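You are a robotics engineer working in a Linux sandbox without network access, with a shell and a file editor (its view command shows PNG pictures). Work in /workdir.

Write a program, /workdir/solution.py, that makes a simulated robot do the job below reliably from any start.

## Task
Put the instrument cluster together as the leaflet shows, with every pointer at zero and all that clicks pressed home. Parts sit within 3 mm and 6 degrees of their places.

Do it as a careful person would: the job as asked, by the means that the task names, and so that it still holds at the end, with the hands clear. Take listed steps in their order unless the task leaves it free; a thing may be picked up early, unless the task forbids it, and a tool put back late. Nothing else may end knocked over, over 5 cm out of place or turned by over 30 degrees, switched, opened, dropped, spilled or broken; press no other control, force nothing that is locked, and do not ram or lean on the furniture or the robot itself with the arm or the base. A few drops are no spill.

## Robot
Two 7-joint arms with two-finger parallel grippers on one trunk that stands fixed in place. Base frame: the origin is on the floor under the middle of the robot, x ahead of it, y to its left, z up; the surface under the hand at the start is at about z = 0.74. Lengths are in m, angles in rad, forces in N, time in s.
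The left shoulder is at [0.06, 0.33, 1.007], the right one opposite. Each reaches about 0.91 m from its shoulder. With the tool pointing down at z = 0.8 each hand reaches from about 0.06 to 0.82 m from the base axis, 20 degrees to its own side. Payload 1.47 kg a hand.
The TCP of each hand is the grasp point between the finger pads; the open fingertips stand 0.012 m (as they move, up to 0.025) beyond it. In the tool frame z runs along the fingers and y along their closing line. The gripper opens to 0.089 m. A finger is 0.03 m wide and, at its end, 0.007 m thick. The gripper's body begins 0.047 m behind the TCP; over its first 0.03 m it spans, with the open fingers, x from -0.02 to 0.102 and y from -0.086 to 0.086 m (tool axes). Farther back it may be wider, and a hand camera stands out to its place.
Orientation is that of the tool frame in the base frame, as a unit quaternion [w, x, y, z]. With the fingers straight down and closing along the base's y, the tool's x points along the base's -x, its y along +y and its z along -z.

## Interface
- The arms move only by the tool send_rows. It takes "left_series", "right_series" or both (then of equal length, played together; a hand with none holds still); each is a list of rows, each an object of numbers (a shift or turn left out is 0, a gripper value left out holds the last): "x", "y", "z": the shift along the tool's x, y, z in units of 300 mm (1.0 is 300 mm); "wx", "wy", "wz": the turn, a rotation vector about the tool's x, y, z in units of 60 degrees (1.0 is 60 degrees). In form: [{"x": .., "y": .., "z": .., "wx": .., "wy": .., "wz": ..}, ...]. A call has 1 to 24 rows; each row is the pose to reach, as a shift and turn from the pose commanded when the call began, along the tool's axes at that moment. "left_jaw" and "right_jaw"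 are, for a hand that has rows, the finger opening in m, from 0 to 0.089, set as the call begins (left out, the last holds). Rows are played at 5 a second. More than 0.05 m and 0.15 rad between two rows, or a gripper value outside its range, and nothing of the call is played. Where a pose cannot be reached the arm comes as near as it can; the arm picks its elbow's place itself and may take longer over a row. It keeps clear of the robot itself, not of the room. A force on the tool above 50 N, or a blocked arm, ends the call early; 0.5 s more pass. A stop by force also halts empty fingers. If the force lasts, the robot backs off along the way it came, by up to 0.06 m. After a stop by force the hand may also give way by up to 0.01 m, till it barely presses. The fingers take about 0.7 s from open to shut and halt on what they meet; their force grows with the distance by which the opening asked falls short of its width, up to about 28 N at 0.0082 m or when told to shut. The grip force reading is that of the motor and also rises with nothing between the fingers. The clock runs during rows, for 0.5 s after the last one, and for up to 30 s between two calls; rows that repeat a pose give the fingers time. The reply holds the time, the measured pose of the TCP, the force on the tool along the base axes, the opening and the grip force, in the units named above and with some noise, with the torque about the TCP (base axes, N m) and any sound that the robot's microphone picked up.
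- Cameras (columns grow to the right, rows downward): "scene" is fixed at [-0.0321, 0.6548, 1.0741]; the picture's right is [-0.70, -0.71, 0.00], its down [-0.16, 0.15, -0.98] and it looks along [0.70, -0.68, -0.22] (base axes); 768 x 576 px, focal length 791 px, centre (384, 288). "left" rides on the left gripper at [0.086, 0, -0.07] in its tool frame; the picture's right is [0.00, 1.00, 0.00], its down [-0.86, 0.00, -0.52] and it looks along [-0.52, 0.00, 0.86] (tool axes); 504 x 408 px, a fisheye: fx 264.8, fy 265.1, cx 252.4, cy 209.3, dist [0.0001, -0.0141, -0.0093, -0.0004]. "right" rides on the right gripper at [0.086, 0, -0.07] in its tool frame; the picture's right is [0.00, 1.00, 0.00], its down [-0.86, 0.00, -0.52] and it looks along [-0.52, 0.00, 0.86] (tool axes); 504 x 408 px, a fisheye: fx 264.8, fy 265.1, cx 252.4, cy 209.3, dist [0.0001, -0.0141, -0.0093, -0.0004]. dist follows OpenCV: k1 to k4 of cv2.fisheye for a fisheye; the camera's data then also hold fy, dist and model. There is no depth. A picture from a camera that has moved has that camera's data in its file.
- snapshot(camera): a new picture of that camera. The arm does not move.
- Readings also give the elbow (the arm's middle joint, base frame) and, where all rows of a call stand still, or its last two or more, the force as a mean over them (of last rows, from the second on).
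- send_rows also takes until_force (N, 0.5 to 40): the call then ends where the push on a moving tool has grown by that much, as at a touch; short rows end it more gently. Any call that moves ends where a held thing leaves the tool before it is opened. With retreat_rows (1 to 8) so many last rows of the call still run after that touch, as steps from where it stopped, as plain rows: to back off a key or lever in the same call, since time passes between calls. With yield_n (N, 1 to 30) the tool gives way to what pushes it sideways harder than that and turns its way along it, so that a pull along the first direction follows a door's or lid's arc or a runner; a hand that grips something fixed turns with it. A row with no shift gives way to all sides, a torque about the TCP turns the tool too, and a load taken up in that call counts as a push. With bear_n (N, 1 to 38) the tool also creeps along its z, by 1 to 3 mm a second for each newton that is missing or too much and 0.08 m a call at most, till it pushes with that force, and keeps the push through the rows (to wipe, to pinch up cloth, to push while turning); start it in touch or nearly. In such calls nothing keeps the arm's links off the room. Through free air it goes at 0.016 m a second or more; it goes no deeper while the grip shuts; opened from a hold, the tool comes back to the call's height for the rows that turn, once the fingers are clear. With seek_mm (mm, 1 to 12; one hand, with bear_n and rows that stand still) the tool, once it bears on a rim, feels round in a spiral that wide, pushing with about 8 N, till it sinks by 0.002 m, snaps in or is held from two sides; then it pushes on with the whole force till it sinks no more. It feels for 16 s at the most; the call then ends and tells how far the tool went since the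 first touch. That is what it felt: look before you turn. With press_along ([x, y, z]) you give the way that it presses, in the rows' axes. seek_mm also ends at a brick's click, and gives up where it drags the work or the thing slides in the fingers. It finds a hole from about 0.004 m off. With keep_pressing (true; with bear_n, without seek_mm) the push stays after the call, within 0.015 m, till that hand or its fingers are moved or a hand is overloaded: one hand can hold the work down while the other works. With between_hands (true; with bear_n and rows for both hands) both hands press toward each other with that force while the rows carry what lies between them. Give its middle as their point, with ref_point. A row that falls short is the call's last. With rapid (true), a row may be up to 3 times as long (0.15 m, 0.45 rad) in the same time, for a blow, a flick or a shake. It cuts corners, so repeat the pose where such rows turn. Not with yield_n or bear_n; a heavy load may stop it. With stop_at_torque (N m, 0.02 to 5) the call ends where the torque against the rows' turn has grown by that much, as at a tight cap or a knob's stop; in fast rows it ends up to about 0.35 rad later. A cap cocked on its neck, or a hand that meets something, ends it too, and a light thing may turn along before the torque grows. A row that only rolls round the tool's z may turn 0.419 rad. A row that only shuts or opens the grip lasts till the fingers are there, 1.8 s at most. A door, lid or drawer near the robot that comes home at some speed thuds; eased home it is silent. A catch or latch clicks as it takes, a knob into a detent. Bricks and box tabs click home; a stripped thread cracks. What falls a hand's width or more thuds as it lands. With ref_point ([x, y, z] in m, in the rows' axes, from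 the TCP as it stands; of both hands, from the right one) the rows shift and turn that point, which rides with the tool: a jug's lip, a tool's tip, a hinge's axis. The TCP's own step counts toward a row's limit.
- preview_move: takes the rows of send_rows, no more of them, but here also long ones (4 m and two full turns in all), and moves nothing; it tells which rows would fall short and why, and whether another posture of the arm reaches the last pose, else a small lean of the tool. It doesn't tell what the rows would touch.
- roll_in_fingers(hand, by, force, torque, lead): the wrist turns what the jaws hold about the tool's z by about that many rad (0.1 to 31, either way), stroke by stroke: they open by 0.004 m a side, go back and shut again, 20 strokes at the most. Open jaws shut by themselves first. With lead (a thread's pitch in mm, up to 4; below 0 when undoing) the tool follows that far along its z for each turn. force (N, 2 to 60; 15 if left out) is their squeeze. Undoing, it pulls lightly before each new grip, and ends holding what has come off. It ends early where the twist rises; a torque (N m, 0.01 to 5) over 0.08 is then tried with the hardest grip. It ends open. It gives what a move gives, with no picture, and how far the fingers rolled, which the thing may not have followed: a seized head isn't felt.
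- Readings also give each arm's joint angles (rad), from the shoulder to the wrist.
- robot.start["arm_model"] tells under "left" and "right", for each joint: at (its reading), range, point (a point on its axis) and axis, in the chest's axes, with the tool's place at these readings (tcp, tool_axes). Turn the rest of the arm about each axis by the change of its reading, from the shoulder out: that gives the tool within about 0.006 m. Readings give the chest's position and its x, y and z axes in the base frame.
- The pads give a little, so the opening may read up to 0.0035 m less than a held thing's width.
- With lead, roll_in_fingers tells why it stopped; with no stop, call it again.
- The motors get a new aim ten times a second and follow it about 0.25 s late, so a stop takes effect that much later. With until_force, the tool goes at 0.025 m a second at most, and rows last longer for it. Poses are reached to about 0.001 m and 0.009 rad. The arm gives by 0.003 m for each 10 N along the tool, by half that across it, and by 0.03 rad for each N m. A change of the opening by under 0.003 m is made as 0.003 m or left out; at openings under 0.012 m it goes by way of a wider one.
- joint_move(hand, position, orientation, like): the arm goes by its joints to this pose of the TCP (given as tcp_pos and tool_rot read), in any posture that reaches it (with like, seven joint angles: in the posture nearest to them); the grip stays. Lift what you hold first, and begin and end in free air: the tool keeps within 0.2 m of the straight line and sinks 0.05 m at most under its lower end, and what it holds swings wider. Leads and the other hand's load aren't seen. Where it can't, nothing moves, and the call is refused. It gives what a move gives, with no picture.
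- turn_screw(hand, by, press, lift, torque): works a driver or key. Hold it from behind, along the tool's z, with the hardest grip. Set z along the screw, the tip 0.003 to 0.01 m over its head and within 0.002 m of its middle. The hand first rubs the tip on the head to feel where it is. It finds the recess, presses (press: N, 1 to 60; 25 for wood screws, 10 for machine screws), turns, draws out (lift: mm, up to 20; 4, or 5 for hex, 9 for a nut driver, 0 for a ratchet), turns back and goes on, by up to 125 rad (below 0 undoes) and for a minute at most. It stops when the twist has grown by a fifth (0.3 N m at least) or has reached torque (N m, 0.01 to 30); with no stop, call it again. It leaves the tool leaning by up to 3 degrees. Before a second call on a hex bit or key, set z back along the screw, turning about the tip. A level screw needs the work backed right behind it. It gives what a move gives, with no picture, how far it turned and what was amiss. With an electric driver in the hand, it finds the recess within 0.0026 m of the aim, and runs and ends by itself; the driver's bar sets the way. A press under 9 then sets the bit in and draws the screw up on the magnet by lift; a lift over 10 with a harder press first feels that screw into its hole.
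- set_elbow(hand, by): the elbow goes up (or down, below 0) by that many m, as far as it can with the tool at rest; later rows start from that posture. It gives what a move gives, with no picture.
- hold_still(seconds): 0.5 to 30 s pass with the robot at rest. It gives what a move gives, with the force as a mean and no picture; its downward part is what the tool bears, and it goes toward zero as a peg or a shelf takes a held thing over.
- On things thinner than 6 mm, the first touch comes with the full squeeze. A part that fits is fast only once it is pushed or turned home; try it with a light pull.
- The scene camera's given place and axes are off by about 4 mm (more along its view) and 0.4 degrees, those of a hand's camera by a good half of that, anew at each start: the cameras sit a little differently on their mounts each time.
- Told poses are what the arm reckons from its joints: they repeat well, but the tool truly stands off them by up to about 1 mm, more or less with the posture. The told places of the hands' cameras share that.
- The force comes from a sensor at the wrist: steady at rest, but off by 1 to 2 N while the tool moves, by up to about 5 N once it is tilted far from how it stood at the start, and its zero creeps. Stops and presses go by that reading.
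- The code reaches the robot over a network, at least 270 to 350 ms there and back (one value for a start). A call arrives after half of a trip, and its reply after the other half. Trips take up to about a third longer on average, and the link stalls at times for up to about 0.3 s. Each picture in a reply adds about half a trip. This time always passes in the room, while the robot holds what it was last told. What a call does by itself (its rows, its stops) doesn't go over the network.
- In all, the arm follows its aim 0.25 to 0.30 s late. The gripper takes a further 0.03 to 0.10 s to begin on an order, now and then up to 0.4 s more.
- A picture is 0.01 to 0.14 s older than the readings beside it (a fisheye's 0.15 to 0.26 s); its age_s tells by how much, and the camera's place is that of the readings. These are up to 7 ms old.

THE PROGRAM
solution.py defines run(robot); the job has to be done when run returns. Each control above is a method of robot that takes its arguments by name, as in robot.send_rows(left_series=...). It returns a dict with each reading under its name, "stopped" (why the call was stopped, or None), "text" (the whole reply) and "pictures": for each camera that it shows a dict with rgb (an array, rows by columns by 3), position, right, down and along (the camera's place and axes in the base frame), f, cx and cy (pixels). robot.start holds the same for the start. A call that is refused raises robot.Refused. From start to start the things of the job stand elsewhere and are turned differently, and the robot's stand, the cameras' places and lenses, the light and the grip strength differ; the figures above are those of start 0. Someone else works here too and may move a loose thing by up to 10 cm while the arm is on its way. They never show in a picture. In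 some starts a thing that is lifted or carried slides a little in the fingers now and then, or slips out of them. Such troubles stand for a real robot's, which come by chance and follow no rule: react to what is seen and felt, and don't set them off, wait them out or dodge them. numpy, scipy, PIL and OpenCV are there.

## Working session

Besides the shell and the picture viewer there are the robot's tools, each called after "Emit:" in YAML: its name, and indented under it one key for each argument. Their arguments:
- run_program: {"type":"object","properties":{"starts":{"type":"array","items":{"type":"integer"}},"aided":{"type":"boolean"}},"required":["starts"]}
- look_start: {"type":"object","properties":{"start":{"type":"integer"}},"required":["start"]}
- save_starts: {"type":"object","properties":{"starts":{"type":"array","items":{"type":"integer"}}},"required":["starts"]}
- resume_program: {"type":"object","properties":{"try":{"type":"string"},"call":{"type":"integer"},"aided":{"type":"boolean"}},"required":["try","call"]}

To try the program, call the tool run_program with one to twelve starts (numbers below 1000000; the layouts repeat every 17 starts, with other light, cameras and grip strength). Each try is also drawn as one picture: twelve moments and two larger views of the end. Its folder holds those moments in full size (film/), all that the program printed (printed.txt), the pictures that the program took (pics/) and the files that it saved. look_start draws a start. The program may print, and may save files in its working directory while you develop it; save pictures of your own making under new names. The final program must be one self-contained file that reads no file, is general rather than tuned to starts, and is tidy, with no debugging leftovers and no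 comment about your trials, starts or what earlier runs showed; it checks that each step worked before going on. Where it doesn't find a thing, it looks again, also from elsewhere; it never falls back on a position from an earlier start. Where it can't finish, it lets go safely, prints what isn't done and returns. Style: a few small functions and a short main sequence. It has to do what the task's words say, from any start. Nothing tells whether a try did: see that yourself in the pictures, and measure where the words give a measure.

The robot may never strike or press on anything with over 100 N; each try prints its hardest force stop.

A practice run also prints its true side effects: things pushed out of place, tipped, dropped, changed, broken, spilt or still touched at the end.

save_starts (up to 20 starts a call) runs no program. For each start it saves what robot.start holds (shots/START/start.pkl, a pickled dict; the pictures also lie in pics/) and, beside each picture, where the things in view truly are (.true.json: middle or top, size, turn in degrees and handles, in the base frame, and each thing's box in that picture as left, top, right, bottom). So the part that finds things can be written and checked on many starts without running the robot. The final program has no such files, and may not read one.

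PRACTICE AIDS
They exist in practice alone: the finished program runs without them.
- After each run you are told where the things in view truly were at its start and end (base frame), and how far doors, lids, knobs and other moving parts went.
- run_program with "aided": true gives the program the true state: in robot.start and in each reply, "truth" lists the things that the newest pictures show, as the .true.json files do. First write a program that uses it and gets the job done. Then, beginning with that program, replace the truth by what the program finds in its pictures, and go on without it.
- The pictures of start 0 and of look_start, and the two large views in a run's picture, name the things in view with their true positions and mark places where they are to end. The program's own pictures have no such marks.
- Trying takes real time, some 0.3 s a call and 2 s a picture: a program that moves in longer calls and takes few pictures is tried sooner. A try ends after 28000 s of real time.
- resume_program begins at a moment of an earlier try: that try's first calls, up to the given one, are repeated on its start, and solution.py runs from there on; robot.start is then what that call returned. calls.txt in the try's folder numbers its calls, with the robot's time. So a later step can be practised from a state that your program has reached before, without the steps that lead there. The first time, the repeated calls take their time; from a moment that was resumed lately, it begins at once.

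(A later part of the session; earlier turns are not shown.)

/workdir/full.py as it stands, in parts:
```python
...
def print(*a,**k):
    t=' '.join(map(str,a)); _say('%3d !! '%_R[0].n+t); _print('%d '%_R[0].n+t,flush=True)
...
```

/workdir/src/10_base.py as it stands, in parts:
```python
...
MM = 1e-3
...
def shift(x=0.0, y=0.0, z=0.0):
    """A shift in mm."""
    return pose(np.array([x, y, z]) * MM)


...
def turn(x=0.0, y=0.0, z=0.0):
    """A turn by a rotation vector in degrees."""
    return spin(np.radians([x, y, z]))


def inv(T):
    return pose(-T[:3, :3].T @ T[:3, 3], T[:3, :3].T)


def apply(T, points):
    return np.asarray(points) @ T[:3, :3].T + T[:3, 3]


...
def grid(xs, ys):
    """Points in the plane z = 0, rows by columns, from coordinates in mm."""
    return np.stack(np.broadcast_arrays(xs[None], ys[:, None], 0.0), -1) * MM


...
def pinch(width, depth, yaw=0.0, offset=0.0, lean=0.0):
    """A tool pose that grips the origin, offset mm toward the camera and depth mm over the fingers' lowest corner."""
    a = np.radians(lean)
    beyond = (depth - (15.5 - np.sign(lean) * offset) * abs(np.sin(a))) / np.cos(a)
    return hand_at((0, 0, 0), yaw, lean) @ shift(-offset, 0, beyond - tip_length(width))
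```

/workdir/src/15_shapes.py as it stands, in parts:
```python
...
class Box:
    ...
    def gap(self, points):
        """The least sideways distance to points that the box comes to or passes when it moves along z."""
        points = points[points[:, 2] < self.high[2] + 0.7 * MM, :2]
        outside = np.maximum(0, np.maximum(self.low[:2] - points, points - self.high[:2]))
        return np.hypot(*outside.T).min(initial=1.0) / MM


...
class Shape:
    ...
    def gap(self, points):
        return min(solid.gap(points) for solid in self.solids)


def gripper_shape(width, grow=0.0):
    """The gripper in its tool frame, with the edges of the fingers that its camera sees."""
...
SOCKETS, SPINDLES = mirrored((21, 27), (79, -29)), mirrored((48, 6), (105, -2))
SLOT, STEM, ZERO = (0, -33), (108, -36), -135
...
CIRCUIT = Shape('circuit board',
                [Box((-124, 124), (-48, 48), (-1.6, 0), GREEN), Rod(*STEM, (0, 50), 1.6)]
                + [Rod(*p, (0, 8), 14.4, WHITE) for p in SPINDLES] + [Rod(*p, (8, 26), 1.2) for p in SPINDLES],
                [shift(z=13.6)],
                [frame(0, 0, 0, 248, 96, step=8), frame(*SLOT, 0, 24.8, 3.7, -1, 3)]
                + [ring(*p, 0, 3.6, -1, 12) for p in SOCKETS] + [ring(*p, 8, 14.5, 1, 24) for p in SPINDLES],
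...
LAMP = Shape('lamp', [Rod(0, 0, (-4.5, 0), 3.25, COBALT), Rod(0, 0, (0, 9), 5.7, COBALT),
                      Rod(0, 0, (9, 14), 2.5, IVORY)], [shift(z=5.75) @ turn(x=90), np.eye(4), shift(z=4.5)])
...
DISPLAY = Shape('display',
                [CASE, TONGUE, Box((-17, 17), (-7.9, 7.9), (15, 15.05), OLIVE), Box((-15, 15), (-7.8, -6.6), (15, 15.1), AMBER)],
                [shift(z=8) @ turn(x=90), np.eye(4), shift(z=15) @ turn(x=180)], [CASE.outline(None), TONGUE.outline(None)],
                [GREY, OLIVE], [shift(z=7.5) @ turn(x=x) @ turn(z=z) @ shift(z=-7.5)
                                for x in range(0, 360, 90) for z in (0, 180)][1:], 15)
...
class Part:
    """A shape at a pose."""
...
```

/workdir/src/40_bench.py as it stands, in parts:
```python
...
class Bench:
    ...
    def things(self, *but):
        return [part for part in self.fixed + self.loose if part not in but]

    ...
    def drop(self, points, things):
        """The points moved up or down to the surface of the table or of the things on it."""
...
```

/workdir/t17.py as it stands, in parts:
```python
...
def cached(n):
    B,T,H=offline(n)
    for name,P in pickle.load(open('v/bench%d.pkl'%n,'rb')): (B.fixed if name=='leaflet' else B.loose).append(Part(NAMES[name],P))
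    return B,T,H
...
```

View /workdir/v/a.png

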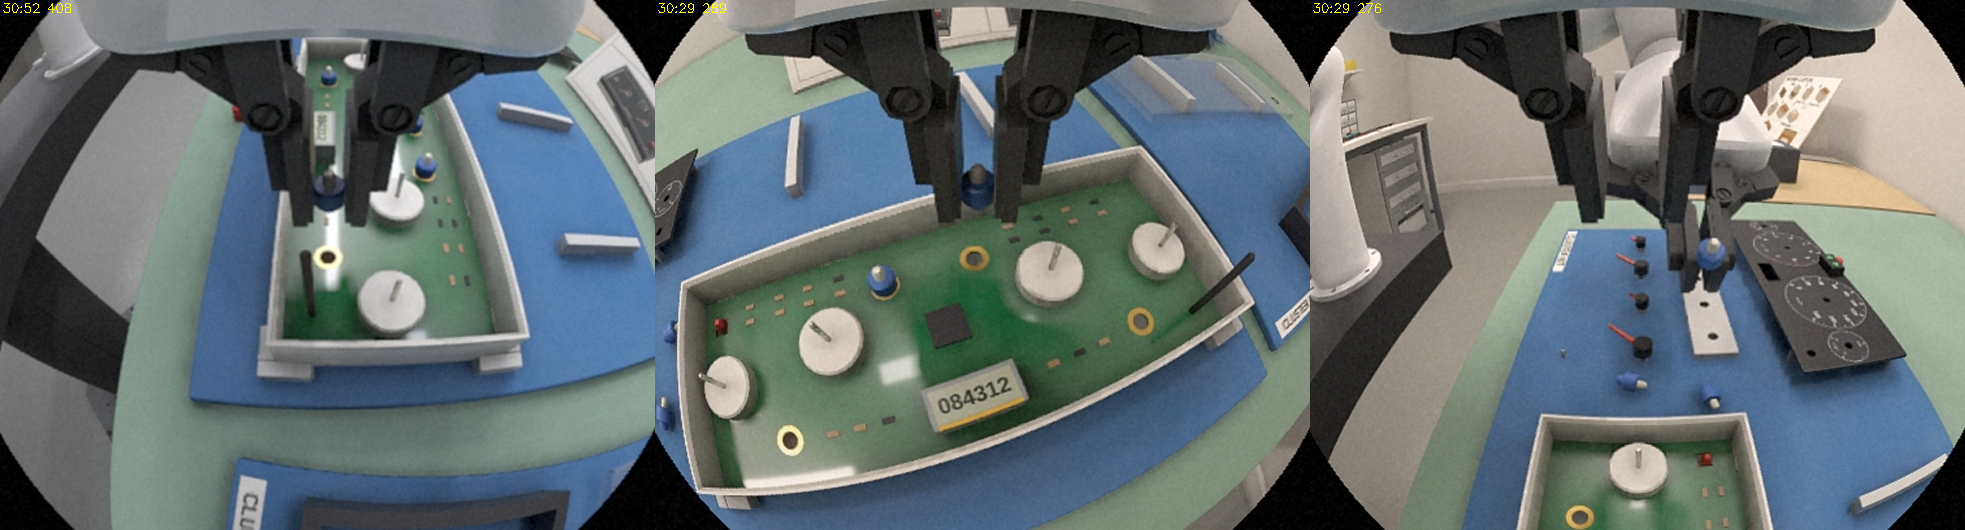

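```bash
cd /workdir; cat > t71.py <<'E'
from t17 import *
B,T,H=cached(1); H=B.fixed[0].pose; C=H@shift(0,-1,-20.5); B.loose=[]; B.fixed+=[Part(CIRCUIT,C),Part(DISPLAY,C@shift(*SLOT))]
for k,s in enumerate(SOCKETS):
    P=C@shift(*s,2); steps=np.arange(-80,80,.7); pts=B.drop(P[:3,3]+grid(steps,steps),B.things()); pts=pts[pts[...,2]>P[2,3]-1.5*MM]
    for depth in (4,2):
      for offset in (0,5,8,10):
        g=[(gripper_shape(12).gap(apply(inv(P@turn(z=y)@shift(z=6)@pinch(11.5,depth,90,offset)),pts)),y) for y in range(0,360,10)]
        print(s,depth,offset,[(round(float(a),1),b) for a,b in sorted(g)[::-1][:5]])
    B.fixed.append(Part(LAMP,C@shift(*s)))
E
python3 t71.py; grep -h 'touch lamp' runs/02[89]*/notes.txt runs/030*/notes.txt | awk '{print $4}' | sort -n | tr '\n' ' '
```

```text
(-21, 27) 4 0 [(5.2, 200), (5.2, 20), (4.4, 310), (4.4, 130), (4.4, 210)]
(-21, 27) 4 5 [(6.9, 220), (6.5, 210), (6.2, 230), (5.2, 200), (4.6, 240)]
(-21, 27) 4 8 [(6.9, 220), (6.5, 210), (6.2, 230), (5.5, 260), (5.3, 240)]
(-21, 27) 4 10 [(6.9, 220), (6.5, 210), (6.4, 230), (6.1, 250), (6.0, 260)]
(-21, 27) 2 0 [(5.2, 200), (5.2, 20), (4.4, 310), (4.4, 130), (4.4, 210)]
(-21, 27) 2 5 [(6.9, 220), (6.5, 210), (6.2, 230), (5.2, 200), (4.6, 240)]
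(-21, 27) 2 8 [(6.9, 220), (6.5, 210), (6.2, 230), (5.5, 260), (5.3, 240)]
(-21, 27) 2 10 [(6.9, 220), (6.5, 210), (6.4, 230), (6.1, 250), (6.0, 260)]
(21, 27) 4 0 [(5.2, 340), (5.2, 160), (4.4, 310), (4.4, 130), (4.4, 230)]
(21, 27) 4 5 [(6.8, 140), (6.7, 150), (6.1, 130), (5.3, 160), (4.7, 120)]
(21, 27) 4 8 [(6.8, 140), (6.7, 150), (6.1, 130), (5.6, 100), (5.3, 160)]
(21, 27) 4 10 [(6.8, 140), (6.7, 150), (6.2, 110), (6.1, 130), (5.9, 100)]
(21, 27) 2 0 [(5.2, 340), (5.2, 160), (4.4, 310), (4.4, 130), (4.4, 230)]
(21, 27) 2 5 [(6.8, 140), (6.7, 150), (6.1, 130), (5.3, 160), (4.7, 120)]
(21, 27) 2 8 [(6.8, 140), (6.7, 150), (6.1, 130), (5.6, 100), (5.3, 160)]
(21, 27) 2 10 [(6.8, 140), (6.7, 150), (6.2, 110), (6.1, 130), (5.9, 100)]
(-79, -29) 4 0 [(3.3, 0), (3.3, 180), (3.0, 190), (3.0, 10), (2.9, 350)]
(-79, -29) 4 5 [(6.1, 340), (4.9, 330), (4.1, 320), (3.8, 310), (3.2, 350)]
(-79, -29) 4 8 [(7.5, 330), (6.4, 320), (6.1, 340), (5.7, 310), (4.0, 300)]
(-79, -29) 4 10 [(7.6, 320), (6.5, 310), (6.0, 330), (4.6, 300), (4.2, 340)]
(-79, -29) 2 0 [(3.3, 0), (3.3, 180), (3.0, 190), (3.0, 10), (2.9, 350)]
(-79, -29) 2 5 [(6.1, 340), (4.9, 330), (4.1, 320), (3.8, 310), (3.2, 350)]
(-79, -29) 2 8 [(7.5, 330), (6.4, 320), (6.1, 340), (5.7, 310), (4.0, 300)]
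(-79, -29) 2 10 [(7.6, 320), (6.5, 310), (6.0, 330), (4.6, 300), (4.2, 340)]
(79, -29) 4 0 [(1.4, 270), (1.4, 90), (0.7, 210), (0.7, 30), (0.6, 50)]
(79, -29) 4 5 [(4.9, 30), (4.3, 20), (4.1, 40), (3.8, 50), (3.0, 10)]
(79, -29) 4 8 [(7.6, 30), (6.4, 40), (6.2, 20), (5.7, 50), (4.1, 60)]
(79, -29) 4 10 [(7.6, 40), (6.4, 50), (6.1, 30), (4.6, 60), (4.3, 20)]
(79, -29) 2 0 [(3.1, 180), (3.1, 0), (2.9, 170), (2.9, 350), (2.9, 10)]
(79, -29) 2 5 [(4.9, 30), (4.3, 20), (4.1, 40), (3.8, 50), (3.0, 10)]
(79, -29) 2 8 [(7.6, 30), (6.4, 40), (6.2, 20), (5.7, 50), (4.1, 60)]
(79, -29) 2 10 [(7.6, 40), (6.4, 50), (6.1, 30), (4.6, 60), (4.3, 20)]
-7.02 -6.72 -6.50 -6.31 -5.94 -5.45 -1.49 -1.13 -0.94 -0.93 -0.78 -0.77 -0.75 -0.73 -0.65 -0.64 -0.54 -0.51 -0.51 -0.45 -0.43 -0.34 -0.32 -0.30 -0.30 -0.30 -0.25 -0.25 -0.24 -0.24 -0.23 -0.21 -0.20 -0.18 -0.18 -0.15 -0.15 -0.11 -0.09 -0.08 -0.06 -0.05 -0.04 -0.04 -0.04 -0.02 -0.00 0.02 0.02 0.03 0.03 0.04 0.05 0.07 0.07 0.11 0.11 0.12 0.13 0.14 0.15 0.15 0.20 0.22 0.23 0.25 0.25 0.26 0.28 0.29 0.29 0.29 0.31 0.31 0.32 0.33 0.33 0.34 0.34 0.35 0.35 0.37 0.37 0.38 0.40 0.40 0.42 0.46 0.46 0.47 0.47 0.47 0.55 0.56 0.56 0.59 0.60 0.60 0.60 0.62 0.63 0.64 0.67 0.67 0.67 0.71 0.74 0.75 0.77 0.81 0.83 0.86 0.86 0.87 0.88 0.88 0.89 0.90 0.92 0.99 1.01 1.03 1.04 1.06 1.07 1.07 1.08 1.11 1.22 1.29 1.33 1.46 1.46 1.48 1.58 1.60 1.77 1.92 1.97 2.70 3.78 
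```

```bash
cd /workdir && wc -l src/*.py && cat src/10_base.py src/15_shapes.py
```

```text
  113 src/10_base.py
  228 src/15_shapes.py
  258 src/20_vision.py
  202 src/30_hand.py
  185 src/40_bench.py
  290 src/50_handling.py
  154 src/55_lens.py
  228 src/60_steps.py
 1658 total
"""Puts the instrument cluster together in the order of the leaflet.

Poses are 4x4 matrices. Part frames have x to the right and y to the rear of the
finished cluster and z up; their measures are given in mm.
"""
from collections import namedtuple
from functools import lru_cache

import cv2
import numpy as np
from scipy.spatial.transform import Rotation

MM = 1e-3


class Trouble(Exception):
    """A step did not work out."""


# ---------------------------------------------------------------- poses

def pose(position=(0, 0, 0), rotation=np.eye(3)):
    T = np.eye(4)
    T[:3, :3], T[:3, 3] = rotation, position
    return T


def shift(x=0.0, y=0.0, z=0.0):
    """A shift in mm."""
    return pose(np.array([x, y, z]) * MM)


def spin(vector):
    """A turn by a rotation vector in rad."""
    return pose(rotation=cv2.Rodrigues(np.array(vector, float))[0])


def turn(x=0.0, y=0.0, z=0.0):
    """A turn by a rotation vector in degrees."""
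    return spin(np.radians([x, y, z]))


def inv(T):
    return pose(-T[:3, :3].T @ T[:3, 3], T[:3, :3].T)


def apply(T, points):
    return np.asarray(points) @ T[:3, :3].T + T[:3, 3]


def rotvec(T):
    return Rotation.from_matrix(T[:3, :3]).as_rotvec()


def unit(v):
    return v / (np.linalg.norm(v, axis=-1, keepdims=True) + 1e-12)


def grid(xs, ys):
    """Points in the plane z = 0, rows by columns, from coordinates in mm."""
    return np.stack(np.broadcast_arrays(xs[None], ys[:, None], 0.0), -1) * MM


def heading(T):
    return np.degrees(np.arctan2(T[1, 0], T[0, 0]))


def tilt(T):
    return np.degrees(np.arccos(np.clip(T[2, 2], -1, 1)))


def level(T):
    return pose(T[:3, 3]) @ turn(z=heading(T))


def apart(A, B):
    """The distance in mm and the angle in degrees between two poses."""
    return np.linalg.norm(A[:3, 3] - B[:3, 3]) / MM, np.degrees(np.linalg.norm(rotvec(inv(A) @ B)))


def blend(A, B, t):
    T = A @ spin(rotvec(inv(A) @ B) * t)
    T[:3, 3] = A[:3, 3] + t * (B[:3, 3] - A[:3, 3])
    return T


def sweep(A, B, roll):
    """Poses from A to B that turn about their own z the way round that comes nearest to roll (rad)."""
    D = inv(A) @ B
    twist = np.arctan2(D[1, 0] - D[0, 1], D[0, 0] + D[1, 1])
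    twist += 2 * np.pi * round((roll - twist) / (2 * np.pi))
    return [blend(A, B @ spin((0, 0, -twist)), t) @ spin((0, 0, twist * t)) for t in np.linspace(0, 1, 4)]


DOWN = turn(y=180)
CAMERA = shift(85.6, 0, -69.9) @ turn(y=-31.15) @ turn(z=90)


def hand_at(position, yaw=0.0, lean=0.0):
    """A tool pose pointing down; at yaw 0 its camera is on the robot's side, and lean tips it forward."""
    return pose(position) @ turn(z=yaw) @ turn(y=-lean) @ DOWN


def tip_length(width):
    """How far the fingertips stand beyond the TCP (mm) at this opening (mm)."""
    return np.sqrt(55 ** 2 - (width / 2 - 9) ** 2) - 29.0


def pinch(width, depth, yaw=0.0, offset=0.0, lean=0.0):
    """A tool pose that grips the origin, offset mm toward the camera and depth mm over the fingers' lowest corner."""
    a = np.radians(lean)
    beyond = (depth - (15.5 - np.sign(lean) * offset) * abs(np.sin(a))) / np.cos(a)
    return hand_at((0, 0, 0), yaw, lean) @ shift(-offset, 0, beyond - tip_length(width))


# ---------------------------------------------------------------- shapes

# A colour is u = log(red / green), v = log(blue / green), their tolerance and the range of log(green), all against
# white. Gloss and shade may stretch it along u, while v falls by slant.
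Colour = namedtuple('Colour', 'u v tolerance dark light stretch slant', defaults=[1.0, 0.0])
BLUE, GREEN = Colour(-0.47, 0.41, 0.09, -2.0, 0.2), Colour(-0.52, -0.32, 0.22, -2.0, 0.2)
MINT, GLASS = Colour(-0.19, -0.07, 0.08, -1.2, 0.6), Colour(-0.29, 0.32, 0.08, -1.5, 0.2)
WHITE, BLACK = Colour(-0.02, 0.02, 0.14, -0.1, 2.0), Colour(-0.03, 0.07, 0.25, -5.0, -0.75)
GREY, OLIVE = Colour(-0.04, 0.07, 0.1, -1.2, 0.3), Colour(-0.04, -0.2, 0.14, -1.4, 0.4)
COBALT, IVORY = Colour(-0.47, 0.57, 0.09, -2.5, 0.2, 3.5, 0.6), Colour(0.0, 0.01, 0.16, -0.5, 2.0)
RED, ORANGE = Colour(1.15, 0.0, 0.65, -3.0, 0.2), Colour(0.65, -0.1, 0.62, -1.5, 0.5)
AMBER, SLATE = Colour(0.18, -0.52, 0.28, -2.0, 0.5), Colour(-0.03, 0.07, 0.2, -5.0, -0.4)


def line(a, b, sign=0, step=4.0):
    """Edge samples: point, tangent and contrast (1: brighter on the tangent's left seen from above)."""
    a, b = np.array(a, float), np.array(b, float)
    n = max(2, int(np.linalg.norm(b - a) / step))
    t = np.linspace(0, 1, n + 2)[1:-1, None]
    return np.hstack([(a + t * (b - a)) * MM, np.tile([*unit(b - a), sign], (n, 1))])


def frame(x, y, z, w, h, sign=0, step=4.0):
    corners = [(x + i * w / 2, y + j * h / 2, z) for i, j in ((-1, -1), (1, -1), (1, 1), (-1, 1))]
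    return np.vstack([line(corners[k - 1], corners[k], sign, step) for k in range(4)])


def ring(x, y, z, r, sign=0, n=16):
    a = np.arange(n) * 2 * np.pi / n
    c, s, one = np.cos(a), np.sin(a), np.ones(n)
    return np.stack([(x + r * c) * MM, (y + r * s) * MM, z * one * MM, -s, c, 0 * one, sign * one], 1)


def slab(origin, rays, low, high, axis):
    along = np.where(np.abs(rays[..., axis]) < 1e-9, 1e-9, rays[..., axis])
    a, b = (low - origin[axis]) / along, (high - origin[axis]) / along
    return np.minimum(a, b), np.maximum(a, b)


class Box:
    def __init__(self, x, y, z, colour=None):
        self.low, self.high = np.sort([x, y, z], 1).T * MM
        self.colour, self.hull = colour, np.array([(a, b, c) for a in x for b in y for c in z]) * MM

    def span(self, origin, rays):
        """Where the rays enter and leave the solid."""
        enter, leave = zip(*(slab(origin, rays, self.low[k], self.high[k], k) for k in range(3)))
        return np.max(enter, 0), np.min(leave, 0)

    def outline(self, eye):
        (x0, y0, z0), (x1, y1, z1) = self.low / MM, self.high / MM
        return np.vstack([frame((x0 + x1) / 2, (y0 + y1) / 2, z, x1 - x0, y1 - y0, 0, 1.2) for z in (z0, z1)]
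                         + [line((x, y, z0), (x, y, z1), 0, 1.2) for x in (x0, x1) for y in (y0, y1)])

    def gap(self, points):
        """The least sideways distance to points that the box comes to or passes when it moves along z."""
        points = points[points[:, 2] < self.high[2] + 0.7 * MM, :2]
        outside = np.maximum(0, np.maximum(self.low[:2] - points, points - self.high[:2]))
        return np.hypot(*outside.T).min(initial=1.0) / MM


class Rod:
    """An upright cylinder."""

    def __init__(self, x, y, z, r, colour=None):
        self.centre, self.z, self.r = np.array([x, y]) * MM, np.array(z) * MM, r * MM
        self.colour, self.hull = colour, np.vstack([ring(x, y, end, r)[:, :3] for end in z])

    def span(self, origin, rays):
        o, d = origin[:2] - self.centre, rays[..., :2]
        a, b = d[..., 0] ** 2 + d[..., 1] ** 2 + 1e-14, d @ o
        square = b * b - a * (o @ o - self.r ** 2)
        root = np.sqrt(np.abs(square)) * np.sign(square)
        enter, leave = slab(origin, rays, *self.z, 2)
        return np.maximum((-b - root) / a, enter), np.minimum((-b + root) / a, leave)

    def outline(self, eye):
        (x, y), (z0, z1), r, way = self.centre / MM, self.z / MM, self.r / MM, eye[:2] - self.centre
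        sides = np.arctan2(way[1], way[0]) + np.arccos(self.r / max(self.r, np.linalg.norm(way))) * np.array([-1, 1])
        return np.vstack([ring(x, y, z, r, 0, int(6 * r)) for z in (z0, z1)]
                         + [line((*p, z0), (*p, z1), 0, 1.0) for p in zip(x + r * np.cos(sides), y + r * np.sin(sides))])


class Shape:
    """Coloured solids.

    rests are the poses in which they lie over the ground, marks the edges that show them (else their
    outlines do), keys the colours by which they are found, flips the moves that are easy to mistake,
    and tips the degrees by which they may lie aslant.
    """

    def __init__(self, name, solids, rests=(), marks=(), keys=None, flips=(), tips=0.01):
        self.name, self.solids, self.rests, self.marks, self.tips = name, solids, rests, list(marks), tips
        self.hull = np.vstack([solid.hull for solid in solids])
        self.middle = (self.hull.min(0) + self.hull.max(0)) / 2
        self.radius = np.linalg.norm(self.hull - self.middle, axis=1).max()
        self.big, self.flips = self.radius > 0.05, [np.eye(4), *flips]
        self.colours = list(dict.fromkeys(solid.colour for solid in solids if solid.colour))
        self.keys = keys or self.colours

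    def edges(self, eye):
        return np.vstack(self.marks or [solid.outline(eye) for solid in self.solids])

    def cast(self, eye, rays):
        """How far the rays go to the shape, and the number of the colour that they meet (-1: none)."""
        depth, paint = np.full(rays.shape[:-1], np.inf), np.full(rays.shape[:-1], -1)
        for solid in self.solids:
            enter, leave = solid.span(eye, rays)
            first = (enter > 0) & (enter < leave) & (enter < depth)
            depth[first], paint[first] = enter[first], self.colours.index(solid.colour) if solid.colour else -1
        return depth, paint

    def hides(self, eye, points, margin=0.6 * MM):
        depth = np.linalg.norm(points - eye, axis=-1)
        rays, hidden = (points - eye) / depth[..., None], np.zeros(depth.shape, bool)
        for solid in self.solids:
            enter, leave = solid.span(eye, rays)
            hidden |= (enter > 0) & (np.minimum(leave, depth) - enter > margin)
        return hidden

    def gap(self, points):
        return min(solid.gap(points) for solid in self.solids)


def gripper_shape(width, grow=0.0):
    """The gripper in its tool frame, with the edges of the fingers that its camera sees."""
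    h, t, g = width / 2, tip_length(width), grow
    solids, marks = [Box((-40, 38), (-54, 54), (-150, -44 + g)), Box((38, 112), (-22, 22), (-110, -50))], []
    for s in (-1, 1):
        solids += [Box((-15.5 - g, 15.5 + g), (s * (h - g), s * (h + 7 + g)), (t - 42, t + g)),
                   Box((-8 - g, 8 + g), (s * h, s * (h + 13 + g)), (t - 42, t - 9 + g)),
                   Box((-16 - g, 16 + g), (s * (h - g - 2), s * (h + 17 + g)), (-60, t - 41 + g)),
                   Box((-11 - g, 11 + g), (s * h, s * (h / 2 + 52 + g)), (-60, t - 46 + g))]
        marks += [line((15.25, s * (h + 7.3), t - 15), (15.25, s * (h + 7.3), t - 4), 0, 1.0),
                  line((-15.35, s * (h + 0.3), t - 19), (-15.35, s * (h + 0.3), t - 3), 0, 1.5),
                  line((-14, s * (h + 0.3), t - 1.2), (14, s * (h + 0.3), t - 1.2), 0, 2.0)]
    return Shape('gripper', solids, marks=marks)


def walls(x, y, z, thick, colour=None):
    return ([Box((-x, x), (s * y, s * (y - thick)), z, colour) for s in (-1, 1)]
            + [Box((s * x, s * (x - thick)), (-y, y), z, colour) for s in (-1, 1)])


def mirrored(*places):
    return [(s * x, y) for x, y in places for s in (-1, 1)]


def pointer_shape(name, radius, length):
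    """The origin is on top of the hub, and the needle lies along x."""
    return Shape(name, [Rod(0, 0, (-10, 0), radius, BLACK), Box((radius, length), (-1.1, 1.1), (-6, -4.5), ORANGE)],
                 [shift(z=10)])


SOCKETS, SPINDLES = mirrored((21, 27), (79, -29)), mirrored((48, 6), (105, -2))
SLOT, STEM, ZERO = (0, -33), (108, -36), -135

HOUSING = Shape('housing', walls(128, 52, (-30, 0), 2, WHITE) + [Box((-126, 126), (-50, 50), (-30, -28), WHITE)],
                [shift(z=30)], [frame(0, 0, 0, 256, 104, 1), frame(0, 0, 0, 252, 100, -1)],
                flips=[shift(-18), shift(18)])
CIRCUIT = Shape('circuit board',
                [Box((-124, 124), (-48, 48), (-1.6, 0), GREEN), Rod(*STEM, (0, 50), 1.6)]
                + [Rod(*p, (0, 8), 14.4, WHITE) for p in SPINDLES] + [Rod(*p, (8, 26), 1.2) for p in SPINDLES],
                [shift(z=13.6)],
                [frame(0, 0, 0, 248, 96, step=8), frame(*SLOT, 0, 24.8, 3.7, -1, 3)]
                + [ring(*p, 0, 3.6, -1, 12) for p in SOCKETS] + [ring(*p, 8, 14.5, 1, 24) for p in SPINDLES],
                flips=[turn(z=180)], tips=1)
DIAL = Shape('dial plate',
             [Box((-124, 124), (-48, 48), (-2, 0), SLATE), Box((-14, 14), (29, 43), (0, 11), SLATE)]
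             + [Box((x * 80, x * 100), (y * 38, y * 46), (-19, -2)) for x in (-1, 1) for y in (-1, 1)],
             [shift(z=19)],
             [frame(0, 0, 0, 248, 96, step=6), frame(*SLOT, 0, 31.7, 13.7)]
             + [ring(*p, 0, r + d * 0.45, d, 24) for p, r in zip(SPINDLES, (37.75, 37.75, 16.75, 16.75))
                for d in (-1, 1)],
             flips=[turn(z=180)], tips=1)
SCALES = Shape('dial plate', DIAL.solids, marks=DIAL.marks[1:])
HOOD = Shape('hood', walls(131, 55, (-23, 0), 7, BLACK), [shift(z=23)],
             [frame(0, 0, z, w, h) for z, w, h in ((0, 262, 110), (0, 248, 96), (-23, 262, 110))], tips=2)
LENS = Shape('lens', [Box((-134, 134), (-58, 58), (-11, 0), GLASS), Rod(*STEM, (0, 0.3), 6.5, BLACK)], [shift(z=20)],
             [ring(*STEM, 0.3, 6.5, -1, 24), ring(*STEM, 0.3, 3.7, 1, 12), frame(0, 0, 0, 268, 116, 1, 8)],
             [GLASS], [turn(z=180), *(shift(x) @ turn(z=yaw) for x in (-12, 12) for yaw in (0, 180))])
LAMP = Shape('lamp', [Rod(0, 0, (-4.5, 0), 3.25, COBALT), Rod(0, 0, (0, 9), 5.7, COBALT),
                      Rod(0, 0, (9, 14), 2.5, IVORY)], [shift(z=5.75) @ turn(x=90), np.eye(4), shift(z=4.5)])
CASE, TONGUE = Box((-17, 17), (-8, 8), (0, 15), GREY), Box((-12, 12), (-1.5, 1.5), (-4.5, 0), BLACK)
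DISPLAY = Shape('display',
                [CASE, TONGUE, Box((-17, 17), (-7.9, 7.9), (15, 15.05), OLIVE), Box((-15, 15), (-7.8, -6.6), (15, 15.1), AMBER)],
                [shift(z=8) @ turn(x=90), np.eye(4), shift(z=15) @ turn(x=180)], [CASE.outline(None), TONGUE.outline(None)],
                [GREY, OLIVE], [shift(z=7.5) @ turn(x=x) @ turn(z=z) @ shift(z=-7.5)
                                for x in range(0, 360, 90) for z in (0, 180)][1:], 15)
BUTTON = Shape('button', [Rod(0, 0, (-13, 0), 4.7, RED), Rod(0, 0, (-13, -1), 5.4, RED)], [shift(z=13)])
TIP = Shape('spindle', [Rod(0, 0, (-1, 0), 1.2)], marks=[ring(0, 0, 0, 1.2, 1, 12)])
LONG, SHORT = pointer_shape('long pointer', 7, 35), pointer_shape('short pointer', 5.5, 16)

# In the housing, the dial plate's outer edge is easily mistaken for the rim.
AS_FITTED = {DIAL: SCALES}

# The kit board has the frame of the housing that stands on it; the leaflet leans back from its foot.
BOARD = Shape('kit board', [Box((-423, 147), (-93, 217), (-38, -30)), Box((-407.8, -196.2), (36, 68), (-30, -24))]
              + [Box((x * 58, x * 66), (104, 196), (-30, -18)) for x in (-1, 1)]
              + [Box((x * 110, x * 137), (y * 35, y * 60), (-30, -16)) for x in (-1, 1) for y in (-1, 1)]
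              + [Rod(-200 - 54 * k, 0, (-30, -24), 7) for k in range(4)] + [Rod(-200, -55, (-30, -24), 3)])
FOOT = Shape('leaflet', [Box((-210, 210), (0, 30), (0, 1), WHITE), Box((-210, 210), (-20, 0), (0, 1), MINT)],
             [shift(z=-8)])
LEAFLET = Shape('leaflet', [Box((-225, 225), (-3, 10), (0, 330))])


class Part:
    """A shape at a pose."""

    def __init__(self, shape, where):
        self.shape, self.pose = shape, where

    @property
    def middle(self):
        return apply(self.pose, self.shape.middle)

    @property
    def upright(self):
        return tilt(self.pose) < 30

    def same(self, other):
        return (self.overlaps(other, 0.4) and self.upright == other.upright
                and abs(self.middle[2] - other.middle[2]) < 3 * MM)

    def overlaps(self, other, share):
        return np.linalg.norm((self.middle - other.middle)[:2]) < share * max(self.shape.radius, other.shape.radius)
```

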